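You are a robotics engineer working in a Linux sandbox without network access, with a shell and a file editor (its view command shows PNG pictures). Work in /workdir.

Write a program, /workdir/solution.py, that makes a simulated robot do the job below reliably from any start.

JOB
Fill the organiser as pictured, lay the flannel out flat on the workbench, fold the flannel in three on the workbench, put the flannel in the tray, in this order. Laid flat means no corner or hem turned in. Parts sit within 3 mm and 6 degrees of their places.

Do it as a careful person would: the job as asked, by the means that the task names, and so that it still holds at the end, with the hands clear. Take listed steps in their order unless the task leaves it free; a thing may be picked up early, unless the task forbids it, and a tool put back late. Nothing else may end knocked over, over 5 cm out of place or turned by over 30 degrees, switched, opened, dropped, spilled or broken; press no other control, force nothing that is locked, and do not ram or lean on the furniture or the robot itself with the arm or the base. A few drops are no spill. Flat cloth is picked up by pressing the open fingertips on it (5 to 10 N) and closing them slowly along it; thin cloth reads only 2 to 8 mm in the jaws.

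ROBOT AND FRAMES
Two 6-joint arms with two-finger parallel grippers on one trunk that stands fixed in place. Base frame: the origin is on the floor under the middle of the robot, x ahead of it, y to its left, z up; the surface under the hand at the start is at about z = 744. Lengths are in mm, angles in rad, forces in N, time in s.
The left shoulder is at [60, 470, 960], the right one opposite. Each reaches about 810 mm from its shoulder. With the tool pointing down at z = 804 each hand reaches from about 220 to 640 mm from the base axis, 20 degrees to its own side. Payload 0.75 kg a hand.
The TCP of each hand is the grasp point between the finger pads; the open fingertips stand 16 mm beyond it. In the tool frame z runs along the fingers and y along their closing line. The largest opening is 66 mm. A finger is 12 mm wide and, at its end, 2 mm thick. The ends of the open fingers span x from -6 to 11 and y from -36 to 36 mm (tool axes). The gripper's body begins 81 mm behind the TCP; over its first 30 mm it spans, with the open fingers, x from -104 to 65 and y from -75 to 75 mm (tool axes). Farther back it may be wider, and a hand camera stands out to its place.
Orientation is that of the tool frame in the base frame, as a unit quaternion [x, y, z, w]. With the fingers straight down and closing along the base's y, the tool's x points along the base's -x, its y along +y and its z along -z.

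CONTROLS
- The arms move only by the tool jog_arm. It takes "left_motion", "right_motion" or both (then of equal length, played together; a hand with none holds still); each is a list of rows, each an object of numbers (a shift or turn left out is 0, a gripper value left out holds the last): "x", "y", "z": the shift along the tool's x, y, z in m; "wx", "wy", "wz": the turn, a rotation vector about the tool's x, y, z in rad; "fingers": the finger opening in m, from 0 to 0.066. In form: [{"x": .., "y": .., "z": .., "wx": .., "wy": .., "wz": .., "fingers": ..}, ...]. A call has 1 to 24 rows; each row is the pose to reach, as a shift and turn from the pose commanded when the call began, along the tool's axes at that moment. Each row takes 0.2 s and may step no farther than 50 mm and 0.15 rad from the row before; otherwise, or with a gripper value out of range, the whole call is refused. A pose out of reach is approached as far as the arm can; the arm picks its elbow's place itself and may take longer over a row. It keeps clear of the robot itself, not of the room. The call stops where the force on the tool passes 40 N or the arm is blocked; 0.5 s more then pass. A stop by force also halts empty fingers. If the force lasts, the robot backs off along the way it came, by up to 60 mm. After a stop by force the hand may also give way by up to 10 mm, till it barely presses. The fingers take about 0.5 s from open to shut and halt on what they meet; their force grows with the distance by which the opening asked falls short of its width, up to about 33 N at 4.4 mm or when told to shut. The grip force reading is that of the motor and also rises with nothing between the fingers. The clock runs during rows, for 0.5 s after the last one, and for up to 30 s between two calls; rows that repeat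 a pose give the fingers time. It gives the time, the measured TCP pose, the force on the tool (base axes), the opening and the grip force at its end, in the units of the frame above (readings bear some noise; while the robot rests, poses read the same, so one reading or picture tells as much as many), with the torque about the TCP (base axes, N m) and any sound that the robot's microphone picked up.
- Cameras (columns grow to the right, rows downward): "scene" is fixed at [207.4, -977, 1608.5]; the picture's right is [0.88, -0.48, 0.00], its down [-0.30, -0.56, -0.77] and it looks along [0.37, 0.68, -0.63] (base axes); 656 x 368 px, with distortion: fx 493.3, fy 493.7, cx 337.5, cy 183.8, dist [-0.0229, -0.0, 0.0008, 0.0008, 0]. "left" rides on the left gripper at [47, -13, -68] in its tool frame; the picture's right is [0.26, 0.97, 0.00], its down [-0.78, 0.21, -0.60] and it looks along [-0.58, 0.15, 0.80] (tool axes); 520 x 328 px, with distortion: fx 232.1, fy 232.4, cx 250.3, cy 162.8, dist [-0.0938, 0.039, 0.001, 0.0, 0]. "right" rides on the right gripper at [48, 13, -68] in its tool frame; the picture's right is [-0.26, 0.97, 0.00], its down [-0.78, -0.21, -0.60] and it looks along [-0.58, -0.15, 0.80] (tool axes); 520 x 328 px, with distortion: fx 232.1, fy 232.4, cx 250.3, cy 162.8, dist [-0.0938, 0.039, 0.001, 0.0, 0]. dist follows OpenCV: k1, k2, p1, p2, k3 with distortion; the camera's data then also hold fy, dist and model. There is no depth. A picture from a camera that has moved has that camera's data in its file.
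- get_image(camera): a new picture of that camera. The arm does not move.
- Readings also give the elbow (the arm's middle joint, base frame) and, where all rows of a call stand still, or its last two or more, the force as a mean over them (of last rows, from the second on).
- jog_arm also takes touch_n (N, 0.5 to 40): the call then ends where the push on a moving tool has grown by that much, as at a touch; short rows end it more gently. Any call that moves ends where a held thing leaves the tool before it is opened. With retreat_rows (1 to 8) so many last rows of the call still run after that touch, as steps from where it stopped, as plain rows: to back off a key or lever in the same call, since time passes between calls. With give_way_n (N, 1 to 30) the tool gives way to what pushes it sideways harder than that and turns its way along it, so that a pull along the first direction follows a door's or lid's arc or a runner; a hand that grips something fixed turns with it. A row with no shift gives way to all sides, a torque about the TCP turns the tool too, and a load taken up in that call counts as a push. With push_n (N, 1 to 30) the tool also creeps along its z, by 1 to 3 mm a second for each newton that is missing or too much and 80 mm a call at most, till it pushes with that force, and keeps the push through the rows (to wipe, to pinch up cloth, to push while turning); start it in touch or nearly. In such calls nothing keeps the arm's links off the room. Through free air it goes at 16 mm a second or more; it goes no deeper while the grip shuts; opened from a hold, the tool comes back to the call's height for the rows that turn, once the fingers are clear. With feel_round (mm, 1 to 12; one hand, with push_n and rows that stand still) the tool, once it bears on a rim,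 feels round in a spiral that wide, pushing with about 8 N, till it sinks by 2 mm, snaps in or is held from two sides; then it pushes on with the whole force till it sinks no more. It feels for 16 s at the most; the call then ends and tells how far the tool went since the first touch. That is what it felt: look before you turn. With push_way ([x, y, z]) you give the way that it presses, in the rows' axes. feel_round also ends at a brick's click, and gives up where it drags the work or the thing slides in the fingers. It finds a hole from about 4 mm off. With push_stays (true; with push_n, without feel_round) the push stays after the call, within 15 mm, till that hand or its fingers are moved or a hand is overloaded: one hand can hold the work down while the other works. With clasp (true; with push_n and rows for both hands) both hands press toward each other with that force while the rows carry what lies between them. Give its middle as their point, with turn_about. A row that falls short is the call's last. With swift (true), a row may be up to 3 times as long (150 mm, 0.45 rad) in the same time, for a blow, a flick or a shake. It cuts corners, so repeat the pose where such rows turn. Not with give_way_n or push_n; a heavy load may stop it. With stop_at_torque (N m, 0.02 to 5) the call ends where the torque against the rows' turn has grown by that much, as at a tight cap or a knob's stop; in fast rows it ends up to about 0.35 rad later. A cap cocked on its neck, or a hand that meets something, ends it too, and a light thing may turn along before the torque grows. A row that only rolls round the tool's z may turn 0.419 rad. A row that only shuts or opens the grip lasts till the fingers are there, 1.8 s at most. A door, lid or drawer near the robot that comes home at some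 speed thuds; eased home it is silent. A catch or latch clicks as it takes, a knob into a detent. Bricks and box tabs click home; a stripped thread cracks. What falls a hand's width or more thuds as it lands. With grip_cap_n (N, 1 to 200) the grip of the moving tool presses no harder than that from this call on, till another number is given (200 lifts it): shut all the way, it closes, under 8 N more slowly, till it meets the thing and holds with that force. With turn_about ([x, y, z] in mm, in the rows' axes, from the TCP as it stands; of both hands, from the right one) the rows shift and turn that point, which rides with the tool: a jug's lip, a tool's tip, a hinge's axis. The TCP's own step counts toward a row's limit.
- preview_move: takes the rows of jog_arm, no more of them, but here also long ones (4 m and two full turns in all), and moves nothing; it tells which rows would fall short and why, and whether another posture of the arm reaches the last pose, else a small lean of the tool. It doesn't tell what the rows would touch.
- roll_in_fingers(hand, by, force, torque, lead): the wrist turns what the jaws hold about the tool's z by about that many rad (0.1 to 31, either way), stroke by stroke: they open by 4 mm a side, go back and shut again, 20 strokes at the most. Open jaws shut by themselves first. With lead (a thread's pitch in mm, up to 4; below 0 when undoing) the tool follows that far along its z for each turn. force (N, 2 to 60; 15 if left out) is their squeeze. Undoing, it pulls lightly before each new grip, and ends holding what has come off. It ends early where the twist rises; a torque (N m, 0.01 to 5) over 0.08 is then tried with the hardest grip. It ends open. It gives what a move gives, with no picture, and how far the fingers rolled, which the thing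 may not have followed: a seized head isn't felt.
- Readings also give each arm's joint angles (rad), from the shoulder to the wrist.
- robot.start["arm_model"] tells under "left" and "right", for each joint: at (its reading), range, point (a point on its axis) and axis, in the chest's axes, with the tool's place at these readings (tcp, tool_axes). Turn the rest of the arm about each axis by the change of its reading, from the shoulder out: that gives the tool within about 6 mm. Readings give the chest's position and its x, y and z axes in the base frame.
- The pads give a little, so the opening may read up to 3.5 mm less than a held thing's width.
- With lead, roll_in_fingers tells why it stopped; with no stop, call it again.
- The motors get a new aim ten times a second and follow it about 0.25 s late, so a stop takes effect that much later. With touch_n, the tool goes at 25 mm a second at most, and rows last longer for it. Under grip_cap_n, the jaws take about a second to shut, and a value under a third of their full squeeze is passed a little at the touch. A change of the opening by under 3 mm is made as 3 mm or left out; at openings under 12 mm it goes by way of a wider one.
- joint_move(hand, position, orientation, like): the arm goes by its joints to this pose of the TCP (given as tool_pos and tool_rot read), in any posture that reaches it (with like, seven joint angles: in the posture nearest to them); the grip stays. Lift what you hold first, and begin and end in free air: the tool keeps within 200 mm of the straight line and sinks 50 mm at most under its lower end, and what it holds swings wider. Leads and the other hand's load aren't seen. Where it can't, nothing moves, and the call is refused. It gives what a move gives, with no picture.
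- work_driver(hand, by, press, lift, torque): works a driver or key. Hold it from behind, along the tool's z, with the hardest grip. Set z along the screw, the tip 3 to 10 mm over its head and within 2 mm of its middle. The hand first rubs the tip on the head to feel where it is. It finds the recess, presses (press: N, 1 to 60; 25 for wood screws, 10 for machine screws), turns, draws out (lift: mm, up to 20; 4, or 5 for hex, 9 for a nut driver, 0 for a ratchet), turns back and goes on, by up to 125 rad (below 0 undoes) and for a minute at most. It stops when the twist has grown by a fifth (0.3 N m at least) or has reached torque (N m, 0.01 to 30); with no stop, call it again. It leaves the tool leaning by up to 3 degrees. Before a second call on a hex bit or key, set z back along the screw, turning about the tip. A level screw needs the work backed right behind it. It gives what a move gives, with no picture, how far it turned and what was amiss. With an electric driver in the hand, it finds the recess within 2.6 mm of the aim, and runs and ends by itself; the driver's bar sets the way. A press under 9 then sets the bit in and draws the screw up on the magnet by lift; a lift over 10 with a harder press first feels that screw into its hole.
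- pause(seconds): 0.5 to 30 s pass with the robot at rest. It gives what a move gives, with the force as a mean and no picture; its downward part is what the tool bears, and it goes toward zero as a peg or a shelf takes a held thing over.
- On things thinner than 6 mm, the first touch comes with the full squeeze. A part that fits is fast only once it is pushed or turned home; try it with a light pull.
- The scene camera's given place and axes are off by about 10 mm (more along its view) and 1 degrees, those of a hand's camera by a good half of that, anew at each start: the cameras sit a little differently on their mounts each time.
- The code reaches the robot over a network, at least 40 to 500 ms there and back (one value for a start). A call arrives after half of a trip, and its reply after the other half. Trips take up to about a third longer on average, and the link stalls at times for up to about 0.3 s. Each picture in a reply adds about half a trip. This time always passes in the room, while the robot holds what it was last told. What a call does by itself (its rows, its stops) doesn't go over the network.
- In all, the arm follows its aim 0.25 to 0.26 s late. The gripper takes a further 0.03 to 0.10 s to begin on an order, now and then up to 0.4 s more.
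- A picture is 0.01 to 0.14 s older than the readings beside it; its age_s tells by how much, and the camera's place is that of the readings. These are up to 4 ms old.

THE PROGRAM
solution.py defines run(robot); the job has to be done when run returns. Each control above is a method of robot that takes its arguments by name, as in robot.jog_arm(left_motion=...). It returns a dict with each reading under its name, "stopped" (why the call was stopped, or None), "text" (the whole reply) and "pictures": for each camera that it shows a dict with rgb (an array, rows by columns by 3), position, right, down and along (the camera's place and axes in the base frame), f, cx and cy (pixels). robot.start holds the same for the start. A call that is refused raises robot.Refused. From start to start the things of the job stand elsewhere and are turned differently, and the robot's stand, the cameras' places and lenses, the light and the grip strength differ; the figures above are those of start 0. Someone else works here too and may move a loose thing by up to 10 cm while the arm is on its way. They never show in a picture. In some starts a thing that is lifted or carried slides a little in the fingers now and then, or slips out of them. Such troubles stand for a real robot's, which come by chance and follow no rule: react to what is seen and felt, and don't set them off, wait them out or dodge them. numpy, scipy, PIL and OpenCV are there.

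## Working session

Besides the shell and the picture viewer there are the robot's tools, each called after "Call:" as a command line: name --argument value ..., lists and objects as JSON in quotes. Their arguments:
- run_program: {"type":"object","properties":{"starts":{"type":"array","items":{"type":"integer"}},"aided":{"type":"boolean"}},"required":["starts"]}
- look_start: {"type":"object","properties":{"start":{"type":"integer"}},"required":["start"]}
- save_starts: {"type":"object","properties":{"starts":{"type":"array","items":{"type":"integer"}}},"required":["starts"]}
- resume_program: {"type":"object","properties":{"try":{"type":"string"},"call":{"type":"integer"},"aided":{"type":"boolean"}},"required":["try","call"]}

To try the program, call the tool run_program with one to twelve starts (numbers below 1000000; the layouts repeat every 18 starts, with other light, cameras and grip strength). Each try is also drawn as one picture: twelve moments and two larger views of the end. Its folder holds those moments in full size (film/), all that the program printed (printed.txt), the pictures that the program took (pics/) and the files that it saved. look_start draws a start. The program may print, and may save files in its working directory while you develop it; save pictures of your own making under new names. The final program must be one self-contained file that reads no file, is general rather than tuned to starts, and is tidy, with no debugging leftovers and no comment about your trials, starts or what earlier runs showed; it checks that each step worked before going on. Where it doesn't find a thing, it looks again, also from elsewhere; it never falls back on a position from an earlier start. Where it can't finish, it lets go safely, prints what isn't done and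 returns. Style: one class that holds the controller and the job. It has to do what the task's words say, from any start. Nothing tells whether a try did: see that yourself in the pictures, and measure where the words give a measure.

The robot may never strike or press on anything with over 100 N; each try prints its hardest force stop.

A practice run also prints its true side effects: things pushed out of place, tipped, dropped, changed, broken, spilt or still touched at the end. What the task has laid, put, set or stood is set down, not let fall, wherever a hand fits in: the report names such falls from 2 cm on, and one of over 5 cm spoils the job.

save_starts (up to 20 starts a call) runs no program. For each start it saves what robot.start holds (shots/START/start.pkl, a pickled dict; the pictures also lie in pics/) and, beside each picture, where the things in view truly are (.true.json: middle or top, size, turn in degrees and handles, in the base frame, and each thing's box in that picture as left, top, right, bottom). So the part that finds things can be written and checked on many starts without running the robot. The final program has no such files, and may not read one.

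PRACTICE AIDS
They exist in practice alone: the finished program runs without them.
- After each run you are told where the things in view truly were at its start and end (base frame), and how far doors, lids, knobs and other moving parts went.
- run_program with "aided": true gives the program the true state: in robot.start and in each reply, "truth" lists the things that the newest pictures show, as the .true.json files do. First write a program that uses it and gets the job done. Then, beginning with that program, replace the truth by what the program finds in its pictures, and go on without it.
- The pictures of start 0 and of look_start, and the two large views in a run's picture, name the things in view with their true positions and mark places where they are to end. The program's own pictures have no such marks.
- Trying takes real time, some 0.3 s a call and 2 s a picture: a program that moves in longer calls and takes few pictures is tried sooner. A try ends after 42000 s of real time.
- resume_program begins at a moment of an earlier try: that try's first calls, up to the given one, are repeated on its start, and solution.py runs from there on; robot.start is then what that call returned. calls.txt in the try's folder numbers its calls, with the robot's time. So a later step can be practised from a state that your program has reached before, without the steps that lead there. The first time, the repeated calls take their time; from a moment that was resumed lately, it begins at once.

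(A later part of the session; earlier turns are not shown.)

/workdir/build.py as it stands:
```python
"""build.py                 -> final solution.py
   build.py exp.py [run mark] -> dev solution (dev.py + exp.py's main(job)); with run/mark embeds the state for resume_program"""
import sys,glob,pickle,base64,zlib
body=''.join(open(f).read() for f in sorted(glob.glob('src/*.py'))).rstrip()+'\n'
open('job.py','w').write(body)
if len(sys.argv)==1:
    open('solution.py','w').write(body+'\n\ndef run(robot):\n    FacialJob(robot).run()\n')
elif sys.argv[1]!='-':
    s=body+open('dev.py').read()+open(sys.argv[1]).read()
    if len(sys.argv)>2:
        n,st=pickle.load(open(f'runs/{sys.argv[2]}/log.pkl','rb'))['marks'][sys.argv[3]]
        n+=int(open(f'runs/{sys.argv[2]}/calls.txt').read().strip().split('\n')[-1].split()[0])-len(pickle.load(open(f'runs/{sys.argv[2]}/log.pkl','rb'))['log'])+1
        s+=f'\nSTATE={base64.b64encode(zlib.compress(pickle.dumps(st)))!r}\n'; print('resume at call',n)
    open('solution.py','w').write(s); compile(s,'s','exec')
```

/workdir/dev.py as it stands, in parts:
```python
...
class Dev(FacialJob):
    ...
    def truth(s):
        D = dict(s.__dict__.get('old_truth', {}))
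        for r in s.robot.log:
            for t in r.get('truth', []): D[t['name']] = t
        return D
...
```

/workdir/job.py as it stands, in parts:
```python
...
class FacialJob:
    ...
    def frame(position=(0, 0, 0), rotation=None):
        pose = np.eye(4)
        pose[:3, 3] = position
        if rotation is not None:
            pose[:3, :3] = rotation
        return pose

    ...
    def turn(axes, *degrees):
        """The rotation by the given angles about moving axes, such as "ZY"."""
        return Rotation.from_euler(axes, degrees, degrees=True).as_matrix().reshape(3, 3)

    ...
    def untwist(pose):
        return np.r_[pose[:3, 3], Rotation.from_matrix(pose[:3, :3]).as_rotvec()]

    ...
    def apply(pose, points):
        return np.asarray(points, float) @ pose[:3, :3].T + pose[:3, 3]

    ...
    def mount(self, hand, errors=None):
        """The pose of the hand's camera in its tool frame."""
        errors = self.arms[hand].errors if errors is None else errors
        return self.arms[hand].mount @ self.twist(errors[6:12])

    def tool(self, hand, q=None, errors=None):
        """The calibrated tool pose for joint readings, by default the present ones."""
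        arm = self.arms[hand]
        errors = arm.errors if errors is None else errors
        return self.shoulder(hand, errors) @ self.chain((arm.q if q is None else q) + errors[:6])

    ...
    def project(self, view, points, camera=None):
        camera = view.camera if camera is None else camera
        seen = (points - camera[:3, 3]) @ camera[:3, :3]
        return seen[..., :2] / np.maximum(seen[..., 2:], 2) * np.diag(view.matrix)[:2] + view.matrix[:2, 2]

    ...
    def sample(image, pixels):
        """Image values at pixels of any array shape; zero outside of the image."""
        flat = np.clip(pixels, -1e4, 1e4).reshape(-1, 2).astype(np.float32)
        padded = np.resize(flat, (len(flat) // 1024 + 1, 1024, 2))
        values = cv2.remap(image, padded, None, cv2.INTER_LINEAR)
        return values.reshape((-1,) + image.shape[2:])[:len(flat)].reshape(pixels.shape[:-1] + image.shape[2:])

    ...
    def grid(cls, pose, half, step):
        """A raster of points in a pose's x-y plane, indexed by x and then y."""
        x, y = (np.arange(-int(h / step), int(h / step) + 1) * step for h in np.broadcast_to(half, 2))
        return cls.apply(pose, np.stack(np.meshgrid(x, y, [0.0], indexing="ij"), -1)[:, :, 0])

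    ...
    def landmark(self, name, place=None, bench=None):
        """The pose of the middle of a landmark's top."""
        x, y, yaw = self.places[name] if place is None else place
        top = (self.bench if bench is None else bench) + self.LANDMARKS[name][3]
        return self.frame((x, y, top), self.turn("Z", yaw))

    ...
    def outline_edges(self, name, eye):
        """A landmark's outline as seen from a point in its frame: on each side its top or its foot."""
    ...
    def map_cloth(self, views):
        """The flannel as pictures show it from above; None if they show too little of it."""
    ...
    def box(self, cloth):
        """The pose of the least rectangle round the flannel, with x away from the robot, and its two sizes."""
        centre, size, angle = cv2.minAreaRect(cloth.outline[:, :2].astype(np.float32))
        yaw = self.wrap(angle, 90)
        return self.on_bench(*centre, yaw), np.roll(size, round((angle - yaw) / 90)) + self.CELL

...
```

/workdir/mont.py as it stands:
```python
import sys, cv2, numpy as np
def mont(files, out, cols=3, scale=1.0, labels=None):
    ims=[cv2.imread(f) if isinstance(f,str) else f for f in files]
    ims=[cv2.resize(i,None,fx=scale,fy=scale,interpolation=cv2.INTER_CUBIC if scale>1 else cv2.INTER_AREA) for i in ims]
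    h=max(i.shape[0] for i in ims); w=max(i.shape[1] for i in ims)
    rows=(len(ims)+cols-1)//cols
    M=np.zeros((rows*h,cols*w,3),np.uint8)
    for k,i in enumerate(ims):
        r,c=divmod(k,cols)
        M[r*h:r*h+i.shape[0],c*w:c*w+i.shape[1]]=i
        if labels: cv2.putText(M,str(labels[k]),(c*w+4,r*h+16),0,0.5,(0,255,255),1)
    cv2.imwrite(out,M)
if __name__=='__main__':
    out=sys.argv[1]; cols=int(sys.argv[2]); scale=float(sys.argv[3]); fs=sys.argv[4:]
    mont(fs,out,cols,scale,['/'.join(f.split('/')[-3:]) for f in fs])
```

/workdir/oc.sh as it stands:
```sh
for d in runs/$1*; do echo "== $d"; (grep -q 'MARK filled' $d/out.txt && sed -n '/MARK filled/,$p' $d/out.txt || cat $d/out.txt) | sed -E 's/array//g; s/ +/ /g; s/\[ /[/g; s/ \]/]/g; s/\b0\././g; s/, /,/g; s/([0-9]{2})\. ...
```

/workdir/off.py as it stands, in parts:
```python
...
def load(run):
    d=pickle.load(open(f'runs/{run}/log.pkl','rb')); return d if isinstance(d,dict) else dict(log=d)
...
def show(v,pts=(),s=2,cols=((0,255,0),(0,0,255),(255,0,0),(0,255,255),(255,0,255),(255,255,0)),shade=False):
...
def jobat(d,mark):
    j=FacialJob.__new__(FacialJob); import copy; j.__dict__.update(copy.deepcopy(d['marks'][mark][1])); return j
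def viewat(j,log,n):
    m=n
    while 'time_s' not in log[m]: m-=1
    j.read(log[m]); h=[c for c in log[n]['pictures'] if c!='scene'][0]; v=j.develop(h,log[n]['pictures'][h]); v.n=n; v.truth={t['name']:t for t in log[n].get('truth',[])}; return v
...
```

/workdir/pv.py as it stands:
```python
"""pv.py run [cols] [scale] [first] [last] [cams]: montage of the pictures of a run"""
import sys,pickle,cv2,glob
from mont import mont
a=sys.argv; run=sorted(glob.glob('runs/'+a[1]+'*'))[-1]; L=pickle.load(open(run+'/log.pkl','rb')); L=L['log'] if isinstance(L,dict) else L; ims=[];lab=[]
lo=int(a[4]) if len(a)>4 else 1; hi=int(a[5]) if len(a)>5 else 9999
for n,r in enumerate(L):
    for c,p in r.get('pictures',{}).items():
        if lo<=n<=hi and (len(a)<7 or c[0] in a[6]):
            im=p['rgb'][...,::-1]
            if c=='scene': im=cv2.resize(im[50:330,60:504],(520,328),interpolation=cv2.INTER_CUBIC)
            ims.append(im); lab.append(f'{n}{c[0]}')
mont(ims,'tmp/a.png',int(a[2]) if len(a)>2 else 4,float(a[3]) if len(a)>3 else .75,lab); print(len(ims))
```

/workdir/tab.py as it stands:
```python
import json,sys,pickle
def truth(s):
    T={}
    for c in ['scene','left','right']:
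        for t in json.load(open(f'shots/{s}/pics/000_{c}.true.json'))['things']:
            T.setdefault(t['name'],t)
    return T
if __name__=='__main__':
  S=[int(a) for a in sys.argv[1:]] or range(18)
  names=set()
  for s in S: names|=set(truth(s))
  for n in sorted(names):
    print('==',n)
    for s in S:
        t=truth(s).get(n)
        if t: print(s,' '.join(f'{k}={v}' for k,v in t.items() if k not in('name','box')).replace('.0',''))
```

```bash
cd /workdir && cat src/60_*; sed -n 1,70p src/50_*
```

```text
    # ------------------------------------------------------------------ filling the organiser

    # The height on each part at which the fingertips hold it, and their squeeze.
    GRIPS = {"cleanser": (40, 22), "toner": (38, 22), "serum": (29, 22), "clay pot": (26, 22), "cup": (27, 11),
             "eye balm": (24, 22)}
    GAP = 5.0
    HOVER = 42.0

    def middle(self, name):
        return self.apply(self.parts[name], (0, 0, self.size(name)[0] / 2))

    def seat(self, name):
        """The pose of a part that sits in its hole with the label to the front."""
        return self.landmark("organiser") @ self.frame((*self.HOLES[name][:2], -self.HOLE_DEPTH))

    @staticmethod
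    def tilt(pose):
        return np.degrees(np.arccos(np.clip(pose[2, 2], -1, 1)))

    def gape(self, name):
        """The opening at which the fingers pass a part."""
        return min(2 * (self.size(name)[1] + self.GAP), self.WIDE)

    def circle(self, target, distance, yaws, pitch):
        """Pictures of a point from several sides, beginning with the side nearest to the wrist's turn."""
        now = self.wrap(self.bearing(-self.tool("left")[:, 0]) + 45) - 45
        yaws = yaws if abs(yaws[0] - now) < abs(yaws[-1] - now) else yaws[::-1]
        return [view for view in [self.visit("left", target, distance, yaw, pitch) for yaw in yaws] if view]

    def find_parts(self):
        """Look over the board, and then farther afield, till every part's place is known."""
        views = []
        for spot in [(-85, 30), (-60, 130), (-70, -170), (110, 100), (110, -170), (0, -400)]:
            missing = [name for name in self.HOLES if name not in self.parts]
            if not missing:
                break
            target = self.apply(self.landmark("board"), (*spot, 20))
            views = views[-2:] + self.circle(target, 360, (70, -10, -90, -160), 8)
            for name in missing:
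                pose, share = self.seek(views, name, target, 280)
                if share > 0.45:
                    self.parts[name] = pose

    def review_parts(self, views):
        """Forget the loose parts that the pictures show to be gone from their places."""
        for name in set(self.parts) - set(self.seated):
            shown = [view for view in views if self.sample(
                self.uncovered(view, self.in_front(view, name, self.parts[name])),
                self.project(view, self.middle(name)[None]))[0] > 0.99]
            if shown and max(self.match([view], name, self.parts[name][None])[0] for view in shown) < -0.15:
                del self.parts[name]

    def inspect(self, name):
        """Measure a part's pose and its label's direction from close by."""
        for attempt in range(5):
            self.find_parts()
            if name not in self.parts:
                break
            target = self.middle(name)
            views = self.circle(target, 190, np.array([75, -40, -150]) + 15 * (attempt % 3), -8)
            if len(views) < 3:
                views += self.circle(target, 200, (20, -100), 5)
            pose, share = self.seek(views, name, target, 120)
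            self.parts[name] = pose
            if share < 0.45:
                del self.parts[name]
            self.review_parts(views)
            if name in self.parts and norm(self.middle(name) - target) < 30 and (
                    attempt > 1 or len(self.parts) == len(self.HOLES)):
                if self.tilt(pose) < 4:
                    pose = self.frame(pose[:3, 3], self.turn("Z", self.bearing(pose[:, 0])))
                    pose = self.refine(views, name, pose, (3, 3, 3, 0, 0, 0.1), (3, 2))[0]
                self.parts[name] = self.read_label(views, name, pose)[0] if name in self.LABELS else pose
                return
        raise self.Trouble(f"the {name} was not found")

    def hold(self, name, spin, lean=0.0):
        """The pose of the gripping tool in a part's frame."""
        height = self.GRIPS[name][0] - 5 * (abs(lean) > 25)
        return self.frame((0, 0, height), self.downward(spin, lean)) @ self.frame([0, 0, 4 * (abs(lean) > 25)] - self.TIP)

    def room(self, name, tool):
        """The least clearance of the open hand on its way down to a part; below zero if the arm cannot go there."""
        poses = [tool @ self.frame((0, 0, -back)) for back in (0, 25, 60)]
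        if not all(self.reaches("left", pose) for pose in poses + [self.raised(tool, 70)]):
            return -100
        return min(self.clearance(pose, self.gape(name), [name]) for pose in poses[:2])

    def part_points(self, name):
        return np.concatenate([self.around(colour, np.arange(0, 360, 15), *np.array(rings).T[..., None])[0].reshape(-1, 3)
                               for colour, rings in self.SHAPES[name].items()])

    def holds(self, name):
        """Whether the fingers have stopped at a part's width."""
        return self.grasp is not None and abs(self.arms["left"].opening - 2 * self.size(name)[1] + 3) < 7

    def see_grasp(self, name):
        """Measure the held part's pose in the tool frame, as it may have slid or swung. Gives the picture."""
        view, tool = self.look("left"), self.tool("left")
        pivot, fits = tool @ self.frame(self.TIP), []
        for slide, swing in itertools.product((0, 6, -6, 12), (0, 13, -13)):
            guess = pivot @ self.frame((0, 0, slide), self.turn("Y", swing)) @ self.frame(-self.TIP) @ self.grasp
            fits.append(self.refine([view], name, guess, (4, 0.6, 5, 0.015, 0.15, 0.03), (7, 5, 3, 2, 2), pivot))
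            if fits[0][1] > 0.58:
                break
        pose, share = max(fits, key=lambda fit: fit[1] + 0.05 * (fit is fits[0]))
        self.say('held', len(fits), round(share, 2), self.untwist(inv(self.grasp) @ inv(tool) @ pose) * [1, 1, 1, 57, 57, 57], self.arms["left"].opening)
        if share > 0.4:
            self.grasp = inv(tool) @ pose
        return view

    def squeezed(self, name, grasp):
        """A part's pose in the tool frame once the fingers have centred it and turned it flat against them."""
        closing = grasp[1, :3] * [1, 1, 0]
        facing = grasp[:3, :3] @ self.unit(np.round(closing) if self.SQUARE in self.SHAPES[name] else closing)
        centre = self.apply(grasp, (0, 0, self.GRIPS[name][0]))
        return self.twist(np.r_[centre * [1, 0, 1], np.cross(facing, [0, 1, 0])]) @ self.frame(-centre) @ grasp

    def pick(self, name, hold):
        """Take a last look at a part and grip it. Tells whether it is held."""
        reach = self.size(name)[0] - self.GRIPS[name][0] + 28 if self.tilt(self.parts[name]) < 45 else 55
        above = self.parts[name] @ hold @ self.frame((0, 0, -reach))
        rise = max(self.bench + self.HEADROOM + 17 - above[2, 3], 0)
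        if self.move("left", self.raised(above, rise), above, opening=self.gape(name)):
            return False
        view = self.look("left")
        pose, share = self.refine([view], name, self.parts[name], (3, 3, 0, 0, 0, 0.03), (6, 4, 2, 2))
        self.say('last look', round(share, 2), (pose - self.parts[name])[:3, 3])
        if share < 0.35:
            return False
        self.settle({"left": pose @ hold @ self.frame((0, 0, -reach))}, 2.0, tries=2)
        if self.move("left", pose @ hold, speed=70):
            return False
        self.settle({"left": pose @ hold}, 1.0, tries=4)
        if norm((self.tool("left") - pose @ hold)[:3, 3]) > 6:
            return False
        self.grip({"left": 0}, 3, grip_cap_n=self.GRIPS[name][1])
        self.grasp = self.squeezed(name, inv(self.tool("left")) @ pose)
        return self.holds(name)

    def carry(self, name, goal):
        """Carry the held part to a pose, as low as what stands in the way allows. Tells whether it got there."""
        first, last = self.tool("left"), goal @ inv(self.grasp)
        points = np.r_[self.hand_points(self.arms["left"].opening), self.apply(self.grasp, self.part_points(name))]
        for height in max(first[2, 3], last[2, 3]) + np.arange(0, 150, 8):
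            ends = [self.raised(pose, height - pose[2, 3]) for pose in (first, last)]
            if all(self.distances(self.apply(pose, points), [name]).min() > 13
                   for pose in self.line("left", *ends, np.linspace(0, 1, 30))):
                break
        self.say('carry', round(height - first[2, 3]))
        for pose, speed in zip(ends + [last], (90, 150, 80)):
            stopped = self.move("left", pose, speed=speed)
            self.parts[name] = self.tool("left") @ self.grasp
            if stopped or not self.holds(name):
                return False
        return True

    def let_go(self, name):
        """Open the fingers round a part and lift the hand clear."""
        self.grip({"left": max(self.gape(name), self.arms["left"].opening)}, 3)
        self.grasp = None
        tool = self.tool("left")
        back = tool @ self.frame((0, 0, -45))
        self.move("left", back, self.raised(back, max(self.bench + self.HEADROOM + 25 - back[2, 3], 0)), speed=90)

    def free_spots(self, name):
        """A few spots on the board, each with the space that a part would have round it there."""
        spots = self.grid(self.landmark("board") @ self.frame((-70, 0, 0)), (70, 88), 11).reshape(-1, 3)
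        space = np.min([self.distances(spots + [0, 0, z], [name, "bench", "board"]) for z in (12, 40)], axis=0)
        space = np.minimum(space, (norm((spots - self.arms["left"].shoulder[:3, 3])[:, :2], axis=1) - 190) / 2)
        for _ in range(4):
            spot = spots[space.argmax()]
            yield spot, space.max() - self.size(name)[1]
            space[norm(spots - spot, axis=1) < 30] = -1

    def reposition(self, name):
        """Set a part on a free spot, upright and facing front as far as one grip can turn it."""
        pose, square = self.parts[name], self.SQUARE in self.SHAPES[name]
        quarters = int((self.tilt(pose) + 50) / 90)
        leans = np.arange(34, 60, 6) + 90 * (quarters - 1) if quarters else (0, 12, 24)
        spins = [spin for spin in range(0, 360, 10) if not square or abs(self.wrap(spin, 90)) <= 10 * quarters]
        holds = [self.hold(name, spin, lean) for lean in sorted({*leans, *np.negative(leans)}, key=abs) for spin in spins]
        holds = [(min(self.room(name, pose @ hold), 7) - 5 * abs((pose @ hold)[2, 1]), hold) for hold in holds]
        holds = list(itertools.islice(((room, hold) for room, hold in sorted(holds, key=lambda item: -item[0])
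                                       if room > -self.GAP / 2 and self.allows("left", pose @ hold)), 8))
        plans = []
        for (spot, space), spin, (here, hold) in itertools.product(self.free_spots(name), range(-160, 200, 20), holds):
            goal = self.frame(spot, self.turn("ZY", spin, 90 * (quarters == 2)))
            goal = self.raised(goal, spot[2] - self.apply(goal, self.part_points(name))[:, 2].min())
            there = self.room(name, goal @ hold)
            if min(there, space) > 0:
                plans.append((min(here, there / 2, space / 3) + min(there, space, 40) / 100 - abs(spin) / 500, goal, hold))
        for _, goal, hold in sorted(plans, key=lambda plan: -plan[0])[:40]:
            if self.allows("left", goal @ hold):
                self.say('stand', name, round(_, 1), self.apply(inv(self.landmark("board")), goal[:3, 3]), hold[:3, 2] * 10)
                if self.pick(name, hold):
                    self.set_down(name, goal)
                self.let_go(name)
                return
        raise self.Trouble(f"the {name} is where the hand cannot take it")

    def set_down(self, name, goal):
        """Carry the held part to a pose on a level surface and lower it gently."""
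        if self.carry(name, self.raised(goal, 18)):
            self.see_grasp(name)
            tool = goal @ inv(self.grasp)
            self.move("left", self.raised(tool, 5), speed=40)
            self.move("left", self.pressing("left", tool, 3), speed=15, free=False)
            self.parts[name] = goal

    def plan_hold(self, name):
        """A grip with room both where the part stands and in its hole, or None."""
        square = self.SQUARE in self.SHAPES[name]
        holds = {spin: self.hold(name, spin) for spin in range(-180, 180, 90 if square else 10)}
        symmetry = 180 if square else 360 if name in self.LABELS else 10
        here, there = ({spin: self.room(name, pose @ hold) for spin, hold in holds.items()}
                       for pose in (self.parts[name], self.seat(name)))
        plans = [(min(here[first], there[last], 8) - (abs(first + 20) + abs(last + 20)) / 75, first, last)
                 for first in holds for last in holds
                 if (first - last) % symmetry == 0 and min(here[first], there[last] + self.GAP) > 2]
        for _, first, last in sorted(plans, reverse=True)[:20]:
            if self.allows("left", self.parts[name] @ holds[first]):
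                self.say('plan', first, last, round(here[first], 1), round(there[last], 1))
                self.parts[name] = self.parts[name] @ self.frame(rotation=self.turn("Z", first - last))
                return holds[last] if there[last] > min(max(there.values()) - 2, 2) else None
        return None

    def see_hole(self, view, name):
        """Correct the organiser's place by the rims that show round the held part. Tells whether any did."""
        covers = [(other, place, colour) for other, place in self.parts.items() for colour in self.SHAPES[other]]
        clear, seen = self.uncovered(view, covers), False
        empty = [other for other in self.HOLES if other not in self.seated]
        for names, reaches, spread in [(empty, (9, 5, 3, 2), (5, 5, 0, 0, 0, 0.02 * (len(empty) > 2))),
                                       ([name], (3, 2), (1, 1, 0, 0, 0, 0))]:
            camera, _, count, share = self.fit_edges(view, view.grey, clear, inv(self.landmark("organiser")) @ view.camera,
                                                     self.hole_edges(names, 3), reaches, spread)
            self.say('hole', count, round(share, 2), (view.camera @ inv(camera))[:2, 3] - self.places["organiser"][:2])
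            if count > 15 and share > 0.65:
                self.places["organiser"], seen = self.place_of(view.camera @ inv(camera)), True
        return seen

    def insert(self, name):
        """Line the held part up with its hole by sight and lower it in. Tells whether it went in."""
        def over(height, nudge=(0, 0)):
            return self.frame((*nudge, self.HOLE_DEPTH + height)) @ self.seat(name)

        def lower(heights, nudge=(0, 0)):
            self.follow({"left": [over(height, nudge) @ inv(self.grasp) for height in heights]}, free=False)
            self.parts[name] = self.tool("left") @ self.grasp
            self.say('in', (self.parts[name] - over(0))[:3, 3])
            return (over(0) - self.parts[name])[2, 3]

        if not self.carry(name, over(self.HOVER)):
            return False
        for nudge in [(0, 0), (0, 0), (1, 0), (-1, 0), (0, 1), (0, -1)]:
            self.settle({"left": over(self.HOVER) @ inv(self.grasp)}, 2.5, self.grasp[:3, 3], 2)
            view = self.see_grasp(name)
            self.parts[name] = self.tool("left") @ self.grasp
            if not (self.holds(name) and self.see_hole(view, name)
                    and self.room(name, over(-self.HOLE_DEPTH) @ inv(self.grasp)) > -self.GAP):
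                return False
            self.move("left", over(4, nudge) @ inv(self.grasp), speed=35)
            self.settle({"left": over(3, nudge) @ inv(self.grasp)}, 0.8, self.grasp[:3, 3], 5)
            self.say('at', (self.tool("left") @ self.grasp - over(0))[:3, 3])
            if any(lower(heights, nudge) > 3 for heights in [(1, -1, -3, -4.5), (-5.5,), (-6,), (-6.5,)]):
                lower(np.linspace(-8, -self.HOLE_DEPTH - 2, 5))
                self.seated.append(name)
                self.see_grasp(name)
                self.seated.remove(name)
                if lower([-self.HOLE_DEPTH - 2.5]) > 0.6 * self.HOLE_DEPTH:
                    return True
            self.move("left", over(self.HOVER) @ inv(self.grasp), speed=40)
        return False

    def check_seat(self, name):
        """Look at a part in its hole. Gives by how much its label has yet to turn, or None if it is not seated."""
        seat, front = self.seat(name), self.places["organiser"][2]
        self.seated = list({*self.seated, name})
        target = self.apply(seat, (0, 0, self.size(name)[0] / 2))
        views = self.circle(target, 190, (front + 22, front - 22), -22)
        pose, share = self.refine(views, name, seat, (3, 3, 3, 0.03, 0.03, 0.05))
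        self.say('seat', name, round(share, 2), (pose - seat)[:3, 3], round(self.tilt(pose), 1), len(views))
        if share < 0.45 or norm((pose - seat)[:3, 3]) > 5 or self.tilt(pose) > 6:
            self.seated.remove(name)
            return None
        self.parts[name] = self.frame(pose[:3, 3], seat[:3, :3])
        if name not in self.LABELS:
            return 0.0
        labelled, doubt = self.read_label(views, name, pose)
        if doubt > 8:
            labelled, doubt = self.read_label(views + self.circle(target, 190, (80, -90, -160), -15), name, pose)
        angle = self.wrap(front - self.bearing(labelled[:, 0]), 180 if self.SQUARE in self.SHAPES[name] else 360)
        self.say('label', round(angle, 1), doubt, 'true', self.true_spin(name))
        return angle if doubt < max(abs(angle), 8) else 0.0

    def turn_in_hole(self, name, angle):
        """Turn a seated round part by the angle, or as far as its neighbours leave room for."""
        seat, spins = self.seat(name), np.arange(-200, 150, 5)
        rooms = np.array([self.room(name, seat @ self.hold(name, spin)) for spin in spins])
        plans = [(min(rooms[np.abs(spins - first - turn / 2) <= abs(turn) / 2 + 2.5].min(), 3) + abs(turn) / 60
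                  - abs(first + turn / 2 + 20) / 1000, first, turn)
                 for turn in angle * np.array([1, 0.5, 0.34, 0.25]) for first in spins if -200 <= first + turn < 145]
        _, first, turn = max(plans)
        self.say('turn', first, turn, _)
        if self.pick(name, self.hold(name, first)):
            start = self.raised(self.tool("left") @ self.grasp, 1)
            self.follow({"left": [start @ self.frame(rotation=self.turn("Z", step)) @ inv(self.grasp)
                                  for step in np.linspace(0, turn, int(abs(turn) / 5) + 3)]}, free=False)
        self.let_go(name)

    def face_front(self, name):
        """Turn a part in its hole till the label is to the front. Tells whether it sits there like that."""
        for turns in range(7):
            angle = self.check_seat(name)
            if angle is None or abs(angle) < 3.2 + turns / 3:
                return angle is not None
            self.turn_in_hole(name, angle)
        raise self.Trouble(f"the {name} would not turn in its hole")

    def place(self, name):
        """Bring one part into its hole, beginning anew whenever a step has not worked."""
        for _ in range(8):
            self.inspect(name)
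            self.say('inspected', name, self.middle(name), round(self.tilt(self.parts[name])))
            hold = self.plan_hold(name) if self.tilt(self.parts[name]) < 40 else None
            if hold is None:
                self.reposition(name)
                continue
            taken = self.pick(name, hold)
            if taken and not self.insert(name) and self.holds(name):
                spot, _ = next(self.free_spots(name))
                self.set_down(name, self.frame(spot, self.turn("Z", self.bearing(self.parts[name][:, 0]))))
            self.let_go(name)
            if taken and self.face_front(name):
                return
            self.relocate(self.circle(self.landmark("organiser")[:3, 3], 300, (40, -60), 15), "organiser")
        raise self.Trouble(f"the {name} would not go into its hole")

    # ------------------------------------------------------------------ seeing the parts

    # Each part as a stack of coloured sections, each a list of rings (height, radius), from the foot up.
    SHAPES = {
        "cleanser": {"white": [(0, 17.8), (1.5, 19), (66, 19), (70, 15)], "lilac": [(70, 11.5), (87, 11.5), (88, 10.5)]},
        "toner": {"pink": [(0, 16), (1, 17), (65, 17), (66, 16)], "gold": [(66, 10.5), (83, 10.5), (84, 9.5)]},
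        "serum": {"amber": [(0, 12.5), (1.5, 13.5), (45, 13.5), (48, 11)], "gold": [(48, 9), (60, 9)],
                  "black": [(60, 5.8), (76, 5.8), (78, 4)]},
        "clay pot": {"green": [(0, 24), (1.5, 25), (33, 25)], "white": [(33, 25.5), (45, 25.5), (46, 24.5)]},
        "cup": {"teal": [(0, 21), (41, 25.6), (42, 25.2)]},
        "eye balm": {"blue": [(0, 15.5), (1.5, 16.5), (31, 16.5)], "mirror": [(31, 17), (41, 17), (42, 16)]},
    }
    SQUARE = "pink"
    ANY_WAY = (5, 5, 5, 0.2, 0.2, 0.2)
    # The range of each colour in the angle of its tint, the strength of its tint, and grey.
    COLOURS = {"white": ((-400, 400), (-8, 7), (95, 300)), "black": ((-400, 400), (-30, 45), (-50, 80)),
               "lilac": ((46, 78), (16, 54), (60, 300)), "pink": ((2, 40), (11, 90), (62, 300)),
               "gold": ((-90, -25), (26, 150), (30, 300)), "amber": ((-48, 22), (6, 150), (8, 105)),
               "green": ((-160, -112), (18, 160), (25, 300)), "teal": ((160, 194), (36, 400), (5, 300)),
               "blue": ((96, 140), (22, 300), (15, 300)), "flannel": ((44, 82), (34, 140), (22, 300)),
               "bench": ((-84, -50), (10.5, 26), (100, 235)), "paper": ((-400, 400), (-10, 10.5), (140, 300))}
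    # Labels and their print as boxes: lower and upper edge, half of the angle spanned, and how much lighter they are.
    LABELS = {"cleanser": [(24.5, 65, 72, 0.07), (53.3, 54.7, 72, -0.2), (57, 61, 43, -0.18), (47, 51.5, 23, -0.3),
                           (40.5, 45, 55, -0.3), (31, 37, 50, -0.07), (26, 30, 20, -0.15)],
              "toner": [(20.5, 59.5, 40, 0.3), (20.5, 59.5, 181, 0.3), (20.5, 59.5, 140, -0.3)],
              "serum": [(15.5, 44.5, 73, 1.0)], "clay pot": [(10.5, 31, 70, 1.0)], "eye balm": [(10, 28.5, 70, 1.0)]}

    def hue(self, view, colour):
        """From -1 to 1, how much each pixel has a colour; a mirror has none."""
        if colour == "mirror":
            return np.zeros_like(view.grey)
        if colour not in view.hues:
            ranges = self.COLOURS[colour]
            middle = sum(ranges[0]) / 2
            angle = middle + self.wrap(np.degrees(np.arctan2(view.blue, view.red)) - middle)
            margins = [np.minimum(channel - low, high - channel) / min((high - low) / 4, 8)
                       for channel, (low, high) in zip((angle, np.hypot(view.red, view.blue), view.grey), ranges)]
            view.hues[colour] = np.clip(np.min(margins, axis=0), -1, 1)
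        return view.hues[colour]

    def around(self, colour, angles, heights, radii):
        """Points round a section of a part, and the level directions in which they face."""
        angles, heights, radii = np.broadcast_arrays(np.radians(angles), heights, radii)
        rim = facing = np.stack([np.cos(angles), np.sin(angles), 0 * angles], -1)
        if colour == self.SQUARE:
            rim = rim / norm(rim, 24, axis=-1, keepdims=True)
            facing = self.unit(rim ** 23)
        return rim * radii[..., None] + heights[..., None] * [0, 0, 1], facing

    def skin(self, name):
        """Patches of points all over a part, as (colour, weight, points, normals)."""
        patches, sections = [], list(self.SHAPES[name].items())
        shares, angles = (np.arange(48) + 0.5) / 48, np.arange(48) * 137.5
        for (colour, rings), above in itertools.zip_longest(sections, sections[1:]):
            heights, radii = np.array(rings, float).T
            low, high = max(heights[0], self.sunk(name)), heights[-1]
            z = low + shares * (high - low)
            patches.append((colour, 2 * radii.max() * (high - low),
                            *self.around(colour, angles, z, np.interp(z, heights, radii))))
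            for z, inner, outer, way in [(high, above[1][0][1] if above else 0, radii[-1], 1),
                                         (0, 0, radii[0] * (low == 0), -1)]:
                if outer > inner:
                    points = self.around(colour, angles, z, np.sqrt(inner ** 2 + shares * (outer ** 2 - inner ** 2)))[0]
                    patches.append((colour, outer ** 2 - inner ** 2, points, np.tile([0.0, 0, way], (48, 1))))
        return [patch for patch in patches if patch[0] != "mirror"]

    def match(self, views, name, poses):
        """For each pose, from -1 to 1, how well the pictures show the part's colours where it would be.
```

```bash
cd /workdir && bash oc.sh 027_start54 | cut -c1-700 | head -14; python3 -c "
import pickle
d=pickle.load(open('runs/027_start54/log.pkl','rb')); print({k:v[0] for k,v in d['marks'].items()}); print([(k[0],k[2]) for k in d['keep']])"
```

```text
== runs/027_start54
~MARK filled
[319] cloth 3 .4 [489 38 25] [228 246] [[-22,-124,3],[-1,-55,3],[105,121,11],[113,-121,5]] .41 57
[319] lane [474 2. .] front [245 74 1.5]; MARK lane; hems [2.8]
[319] slide left [493 22 737] [-114 -40 .] -25; drift [9. -1. -.] .82
[335] cloth 3 .43 [393 13 8.7] [241 247] [[-20,-116,3],[8,-40,3],[112,124,3],[119,-123,5]] .45 53; MARK spread0; hems [11.1,2.3]; drift [2. 1. -.] .99; drift [1. -1. -.] .99; pinched l [474 134 2.7] o4.0 r [509 -76 6.1] o3.4 [[381,-109,740],[398,-30,740],[467,128,750],[499,-87,754]] .44 790.0; led l [465 120 52] o3.2 r [498 -70 50] o3.1 [[380,-110,740],[398,-30,740],[458,114,800],[488,-80,799]] .41 800.0; led l [418 114 221] o3.2 r [453 -75 220] o3.1 [[380,-113,753],[400,-31,740],[411,107,969],[444,-85,969]] .33 969.0; led l [254 99 418] o3.2 r [258 -95 421] o2.7 [[279,-135,777],[252,104,776],[247,97,1166],[249,-102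,1170]] .12 1170.0; led l [298 100 339] o3.2 r [298 -93 338] o2.5 [[271,-123,
[367] cloth 3 1.0 [474 -1. .] [406 248] [[-192,-125,3],[-190,123,3],[197,122,7],[196,-115,13]] .99 13; MARK spread1; hems [1.5,1.9]
[367] slide right [558 -17 737] [-179 -1. .] 1; drift [-. -. -.] 1.0
[386] cloth 4 .64 [372 -5. .] [266 252] [[-106,-129,3],[-128,118,3],[132,117,6],[129,-115,16]] .62 38; MARK spread2; hems [15.7,1.6,5.4]; drift [3. -. -.] .99; drift [-2. -. -.] .98; pinched l [491 94 2.8] o2.7 r [484 -103 5.4] o3.6 [[253,-136,740],[236,111,740],[480,91,757],[474,-112,761]] .64 773.0; led l [479 91 49] o2.5 r [475 -103 49] o3.1 [[253,-136,740],[236,111,740],[468,88,804],[466,-112,806]] .62 806.0; led l [432 90 218] o2.5 r [432 -102 218] o3.1 [[251,-136,740],[236,111,740],[422,87,973],[423,-110,975]] .53 975.0; led l [254 95 417] o2.5 r [256 -93 416] o3.1 [[200,-116,784],[214,128,790],[243,97,1171],[247,-102,1173]] .15 1173.0; led l [299 99 339] o2.5 r [298 -93 336] o3.1 [[23
[418] cloth 3 1.03 [478 7. .] [406 248] [[-197,-124,3],[-191,122,3],[198,122,11],[193,-118,18]] 1.0 18; MARK spread3; hems [1.5,2.0]
[418] slide right [563 -12 737] [-184 -5.8 .] 0; drift [-. -. -.] 1.0
[443] cloth 6 .68 [366 4.6 -4.4] [280 253] [[-131,-121,-17],[-121,125,3],[132,115,8],[138,-115,18]] .67 40; MARK spread4; hems [1.7,12.9,2.6]; drift [1. 1. -.] .99; drift [-2. -. -.] .98; pinched l [491 91 2.3] o3.4 r [480 -104 5.1] o3.1 [[214,-108,720],[248,136,740],[480,89,760],[471,-112,766]] .69 772.0; led l [477 89 49] o3.1 r [472 -102 51] o2.9 [[214,-108,720],[248,136,740],[467,86,806],[463,-110,813]] .67 813.0; led l [433 88 219] o3.1 r [427 -103 221] o2.9 [[213,-107,720],[247,136,740],[422,86,977],[419,-110,984]] .56 984.0; led l [252 99 418] o3.1 r [256 -93 416] o2.9 [[219,-123,787],[194,121,792],[241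,102,1175],[247,-101,1179]] .15 1179.0; led l [297 100 338] o3.1 r [295 -93 339] o2
[475] cloth 3 1.02 [481 1.4 .5] [410 250] [[-195,-126,3],[-193,121,3],[199,122,13],[196,-116,16]] 1.0 16; MARK spread5; hems [1.3,1.9]
[475] slide right [567 -15 737] [-188 -2.9 .] 0; drift [-. -. -.] 1.0
{'surveyed': 28, 'filled': 310, 'lane': 319, 'spread0': 335, 'spread1': 367, 'spread2': 386, 'spread3': 418, 'spread4': 443, 'spread5': 475, 'spread6': 494, 'spread7': 526, 'spread8': 551, 'spread9': 583, 'spread10': 605, 'spread11': 637, 'spread12': 659, 'spread13': 691}
[(319, [312, 315, 318]), (335, [328, 331, 334]), (367, [360, 363, 366]), (386, [376, 379, 382, 385]), (418, [411, 414, 417]), (443, [427, 430, 433, 436, 439, 442]), (475, [468, 471, 474]), (494, [484, 487, 490, 493]), (526, [519, 522, 525]), (551, [535, 538, 541, 544, 547, 550]), (583, [576, 579, 582]), (605, [592, 595, 598, 601, 604]), (637, [630, 633, 636]), (659, [646, 649, 652, 655, 658]), (691, [684, 687, 690])]
```

```bash
cd /workdir && python3 pv.py 027_start54 3 1.0 353 367
```

```text
4
```

View /workdir/tmp/a.png

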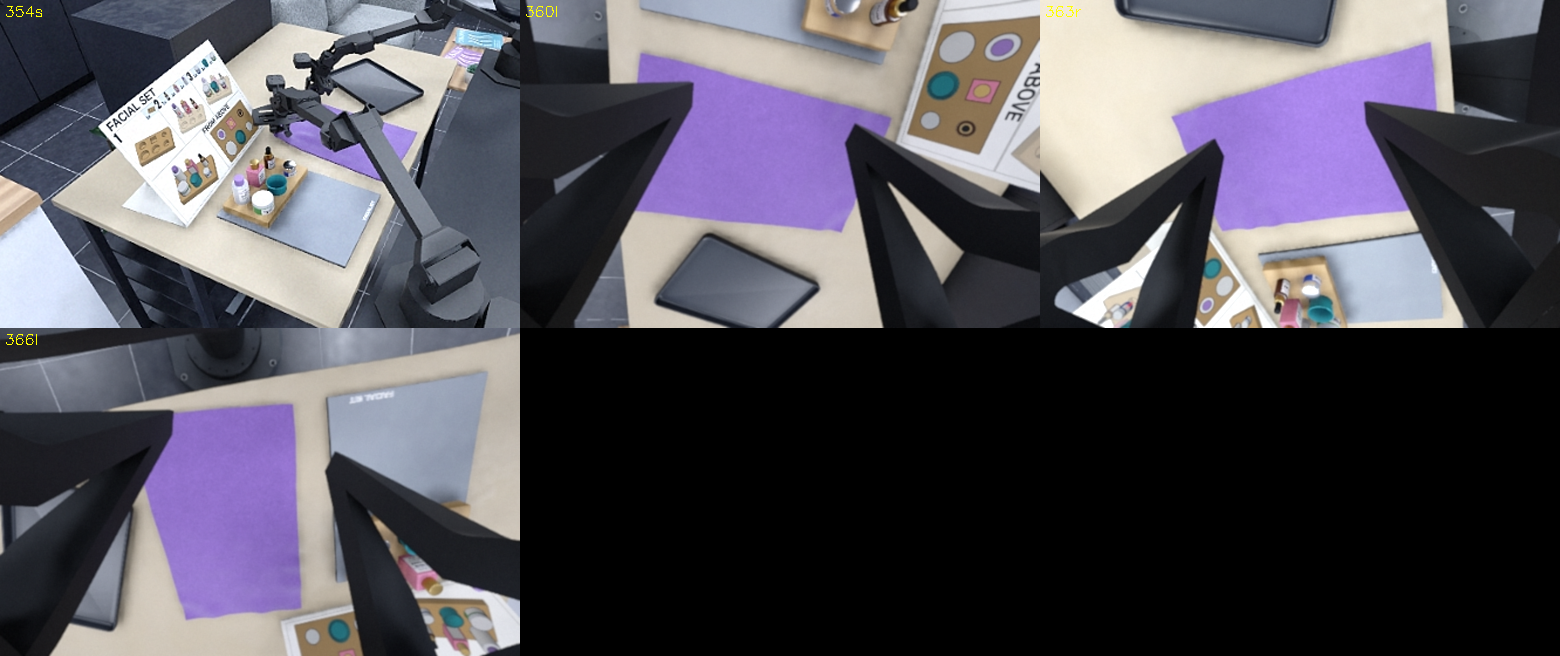

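```bash
cd /workdir && cat > t21.py <<'E'
from off import *
d=load('027_start54'); L=d['log']; j=jobat(d,'spread1'); j.say=print
ims=[]
for n,o,vs in [d['keep'][2],d['keep'][4]]:
    V=[viewat(j,L,k) for k in vs]; c=j.map_cloth(V); p,size=j.box(c)
    x,y,_=j.apply(inv(p),c.outline).T
    print(size,[(int(a),round(np.median(x[(x>0)&(abs(y-a)<8)])),round(np.median(x[(x<0)&(abs(y-a)<8)]))) for a in range(-105,106,30)])
    print([(int(a),round(np.median(y[(y>0)&(abs(x-a)<8)])),round(np.median(y[(y<0)&(abs(x-a)<8)]))) for a in range(-180,181,40)])
    for v in V:
        P=j.grid(p@j.frame((0,0,3)),(230,150),.6)[::-1,::-1]; ims.append(j.sample(v.rgb,j.project(v,P))[...,::-1].clip(0,255).astype(np.uint8))
    print(V[-1].truth.get('flannel'))
mont(ims[:3],'tmp/a.png',3,1.0)
E
python3 build.py - && python3 t21.py
```

```text
[406. 248.] [(-105, 197, -200), (-75, 195, -202), (-45, 198, -202), (-15, 194, -196), (15, 194, -194), (45, 200, -193), (75, 196, -192), (105, 200, -190)]
[(-180, 122, -123), (-140, 123, -121), (-100, 121, -122), (-60, 119, -121), (-20, 119, -121), (20, 119, -119), (60, 119, -117), (100, 119, -117), (140, 121, -117), (180, 119, -115)]
{'name': 'flannel', 'centre': [466.0, -7.0, 741.0], 'corners': [[269.0, -129.0, 740.0], [657.0, -126.0, 750.0], [663.0, 111.0, 744.0], [276.0, 119.0, 740.0]], 'top_z': 750.0, 'own_corners': [[269.0, -129.0, 740.0], [276.0, 119.0, 740.0], [663.0, 111.0, 744.0], [657.0, -126.0, 750.0]], 'lies_open': 0.99}
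[406. 248.] [(-105, 198, -202), (-75, 196, -202), (-45, 194, -202), (-15, 194, -202), (15, 196, -200), (45, 198, -199), (75, 198, -198), (105, 200, -194)]
[(-180, 123, -121), (-140, 123, -121), (-100, 123, -123), (-60, 121, -123), (-20, 121, -123), (20, 121, -123), (60, 121, -123), (100, 121, -123), (140, 121, -121), (180, 121, -121)]
{'name': 'flannel', 'centre': [471.0, 1.0, 741.0], 'corners': [[269.0, -120.0, 740.0], [659.0, -121.0, 755.0], [668.0, 118.0, 748.0], [279.0, 126.0, 740.0]], 'top_z': 755.0, 'own_corners': [[269.0, -120.0, 740.0], [279.0, 126.0, 740.0], [668.0, 118.0, 748.0], [659.0, -121.0, 755.0]], 'lies_open': 1.0}
```

View /workdir/tmp/a.png

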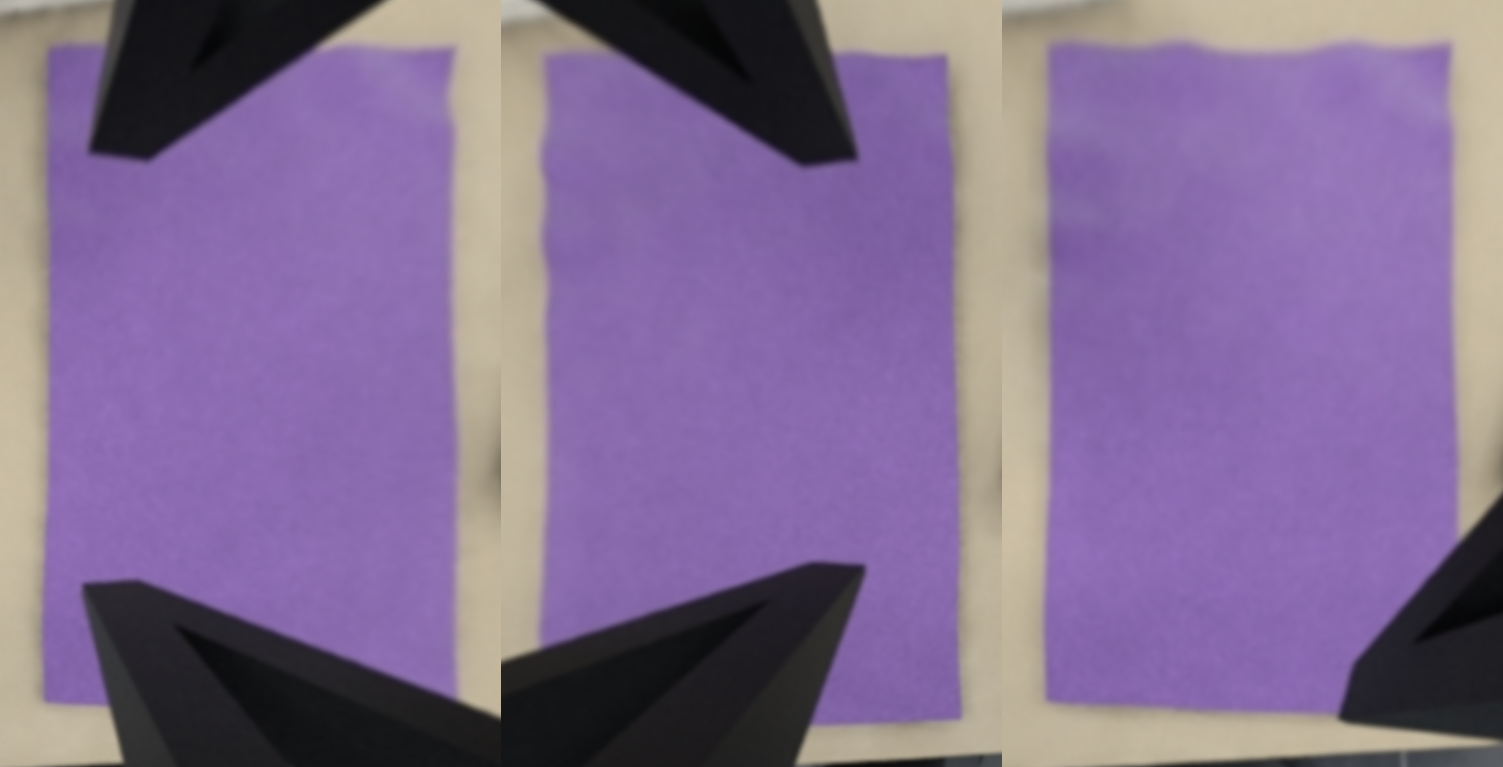

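```bash
cd /workdir && cat > t22.py <<'E'
from off import *
import glob
for r in ['027_start54','027_start59']+[p.split('/')[1] for p in sorted(glob.glob('runs/025*'))]:
    d=load(r); L=d['log']
    if 'surveyed' not in d['marks']: continue
    j=jobat(d,'surveyed'); T={}
    for x in L[:d['marks']['surveyed'][0]]:
        for t in x.get('truth',[]): T[t['name']]=t
    print(r,[s.hand[0]+s.name[0] for s in j.sightings], 'bench',round(j.bench,1))
    for h in j.HANDS:
        e=j.arms[h].errors; print('  ',h,np.degrees(e[:6]),e[6:9],np.degrees(e[9:12]),e[12:15],np.degrees(e[15:]))
    res=[]
    for s in j.sightings:
        if s.name!='fingers':
            c=inv(j.landmark(s.name))@j.tool(s.hand,s.q)@j.mount(s.hand); res.append(round(float(norm(s.weight@j.untwist(inv(s.camera)@c))),1))
    print('   res',res)
    if T:
        o=T['facial organiser']; t=[v for k,v in T.items() if 'tray' in k][0]
        print('   org',j.places['organiser']-[*o['centre'][:2],o['yaw']+90],'tray',j.places['tray']-[*t['centre'][:2],t['yaw']+90], 'z',j.bench+34-o['foot_top_z'][1])
E
python3 t22.py
```

```text
027_start54 ['lf', 'rf', 'lf', 'lo', 'lo', 'lo', 'lo', 'lo', 'lo', 'rf', 'rt', 'rt', 'rt', 'rt', 'ro', 'ro'] bench 737.1
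   left [ 0.5  0.1  0.3  1.2 -0.8  2.7] [0.6 5.9 1. ] [ 0.2 -0.2 -0. ] [-0.  0.  0.] [ 0.1 -0.3]
   right [-0.6 -0.4  0.2  3.  -2.2  2.2] [ 0.4  1.1 -6. ] [0.1 0.2 0.2] [0. 0. 0.] [0.1 0.1]
   res [1.7, 1.9, 1.0, 2.5, 1.2, 1.6, 4.0, 0.8, 2.7, 2.0, 3.0, 3.1]Traceback (most recent call last):
  File "/workdir/t22.py", line 19, in <module>
    print('   org',j.places['organiser']-[*o['centre'][:2],o['yaw']+90],'tray',j.places['tray']-[*t['centre'][:2],t['yaw']+90], 'z',j.bench+34-o['foot_top_z'][1])
                                                                                                  ~^^^^^^^^^^
KeyError: 'centre'
```

```bash
cd /workdir && python3 - <<'E'
from off import *
d=load('027_start54'); L=d['log']
T={}
for x in L[:40]:
    for t in x.get('truth',[]): T[t['name']]=t
for k,v in T.items():
    if 'tray' in k or 'bench' in k or 'organ' in k or 'flannel' in k: print(v)
print(list(T))
E
```

```text
{'name': 'flannel', 'centre': [488.0, 2.0, 755.0], 'corners': [[423.0, 27.0, 748.0], [421.0, -96.0, 757.0], [633.0, -32.0, 742.0], [526.0, 185.0, 748.0]], 'top_z': 794.0, 'own_corners': [[511.0, -90.0, 740.0], [502.0, -19.0, 740.0], [526.0, 185.0, 748.0], [633.0, -32.0, 742.0]], 'lies_open': 0.41}
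{'name': 'workbench', 'top': [641.0, -41.0, 738.0], 'size': [1190.0, 790.0], 'yaw': -88.0}
{'name': 'cloth tray', 'top': [488.0, -311.0, 741.0], 'size': [202.0, 292.0], 'yaw': -115.0}
{'name': 'tray', 'centre': [488.0, -311.0, 747.0], 'size': [210.0, 300.0, 20.0], 'yaw': -115.0, 'tilt': 0, 'foot_top_z': [737.0, 757.0]}
{'name': 'facial organiser', 'centre': [532.0, 300.0, 758.0], 'size': [208.0, 128.0, 26.0], 'yaw': -88.0, 'tilt': 0, 'foot_top_z': [745.0, 771.0]}
['cleanser bottle', 'rose toner flask', 'serum dropper bottle', 'clay mask pot', 'mask mixing cup', 'eye balm pot', 'flannel', 'workbench', 'cloth tray', 'facial kit board', 'tray', 'facial organiser', 'facial leaflet']
```

```bash
cd /workdir && cat > t22.py <<'E'
from off import *
import glob
def tomine(j,T):
    o=T['facial organiser']; return j.landmark('organiser') @ inv(j.frame((*o['centre'][:2], o['foot_top_z'][1]), j.turn('Z', o['yaw'] + 90)))
for r in ['027_start54','027_start59']+[p.split('/')[1] for p in sorted(glob.glob('runs/025*')+glob.glob('runs/023*'))]:
    d=load(r); L=d['log']
    if 'surveyed' not in d['marks']: continue
    j=jobat(d,'surveyed'); T={}
    for x in L[:d['marks']['surveyed'][0]]:
        for t in x.get('truth',[]): T[t['name']]=t
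    if T:
        o=T['facial organiser']; t=T['tray']
        print(r,''.join(s.name[0] for s in j.sightings if s.hand=='right'),'org',j.places['organiser']-[*o['centre'][:2],o['yaw']+90],'tray',j.places['tray']-[*t['centre'][:2],t['yaw']+90], 'z',round(j.bench+34-o['foot_top_z'][1],1))
d=load('027_start54'); L=d['log']; j=jobat(d,'spread1'); ims=[]
print(j.places)
for n in (360,363):
    v=viewat(j,L,n); P=[]
    for name in ('tray','board','organiser'):
        P.append(j.project(v,j.apply(j.landmark(name),j.outline_edges(name,(inv(j.landmark(name))@v.camera)[:3,3])[0])))
    c=np.array(v.truth['flannel']['own_corners']); P.append(j.project(v,np.concatenate([np.linspace(c[k-1],c[k],30) for k in range(4)])))
    ims.append(show(v,P,3))
mont(ims,'tmp/a.png',1,.9)
E
python3 t22.py
```

```text
027_start54 ffttttoo org [4.5 8.  1.2] tray [5.4 5.8 0.8] z 0.1
027_start59 ffffttttoo org [4.3 2.6 0. ] tray [-1.3  1.6  0.6] z -2.5
023_start36 ffttttoo org [2.5 6.2 0.9] tray [4.8 4.2 0.6] z -1.3
023_start37 ffttttoo org [-2.6  5.9  0.7] tray [-2.4  3.2  0.5] z -1.8
023_start42 ffttttoo org [-2.4  1.   0.1] tray [-5.   0.1 -0.3] z -2.7
025_start45 ffttttoo org [-0.9 -0.8 -0.1] tray [-7.4 -2.7 -0.2] z -2.6
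025_start51 ffttttoo org [-2.8  2.   0.4] tray [-5.6 -1.1  0.1] z -0.1
025_start55 ffttttoo org [-2.7  6.4  0.6] tray [-3.1  3.9  0.5] z -2.7
025_start56 ffttttoo org [-1.6 -1.1 -0. ] tray [-6.7 -3.2  0.2] z 0.5
{'organiser': array([537.1, 307.8,   3.1]), 'leaflet': array([771. , 297.4,   7.7]), 'tray': array([ 493.4, -305.2,  -24.2]), 'board': array([441.6, 302.7,   3.2])}
```

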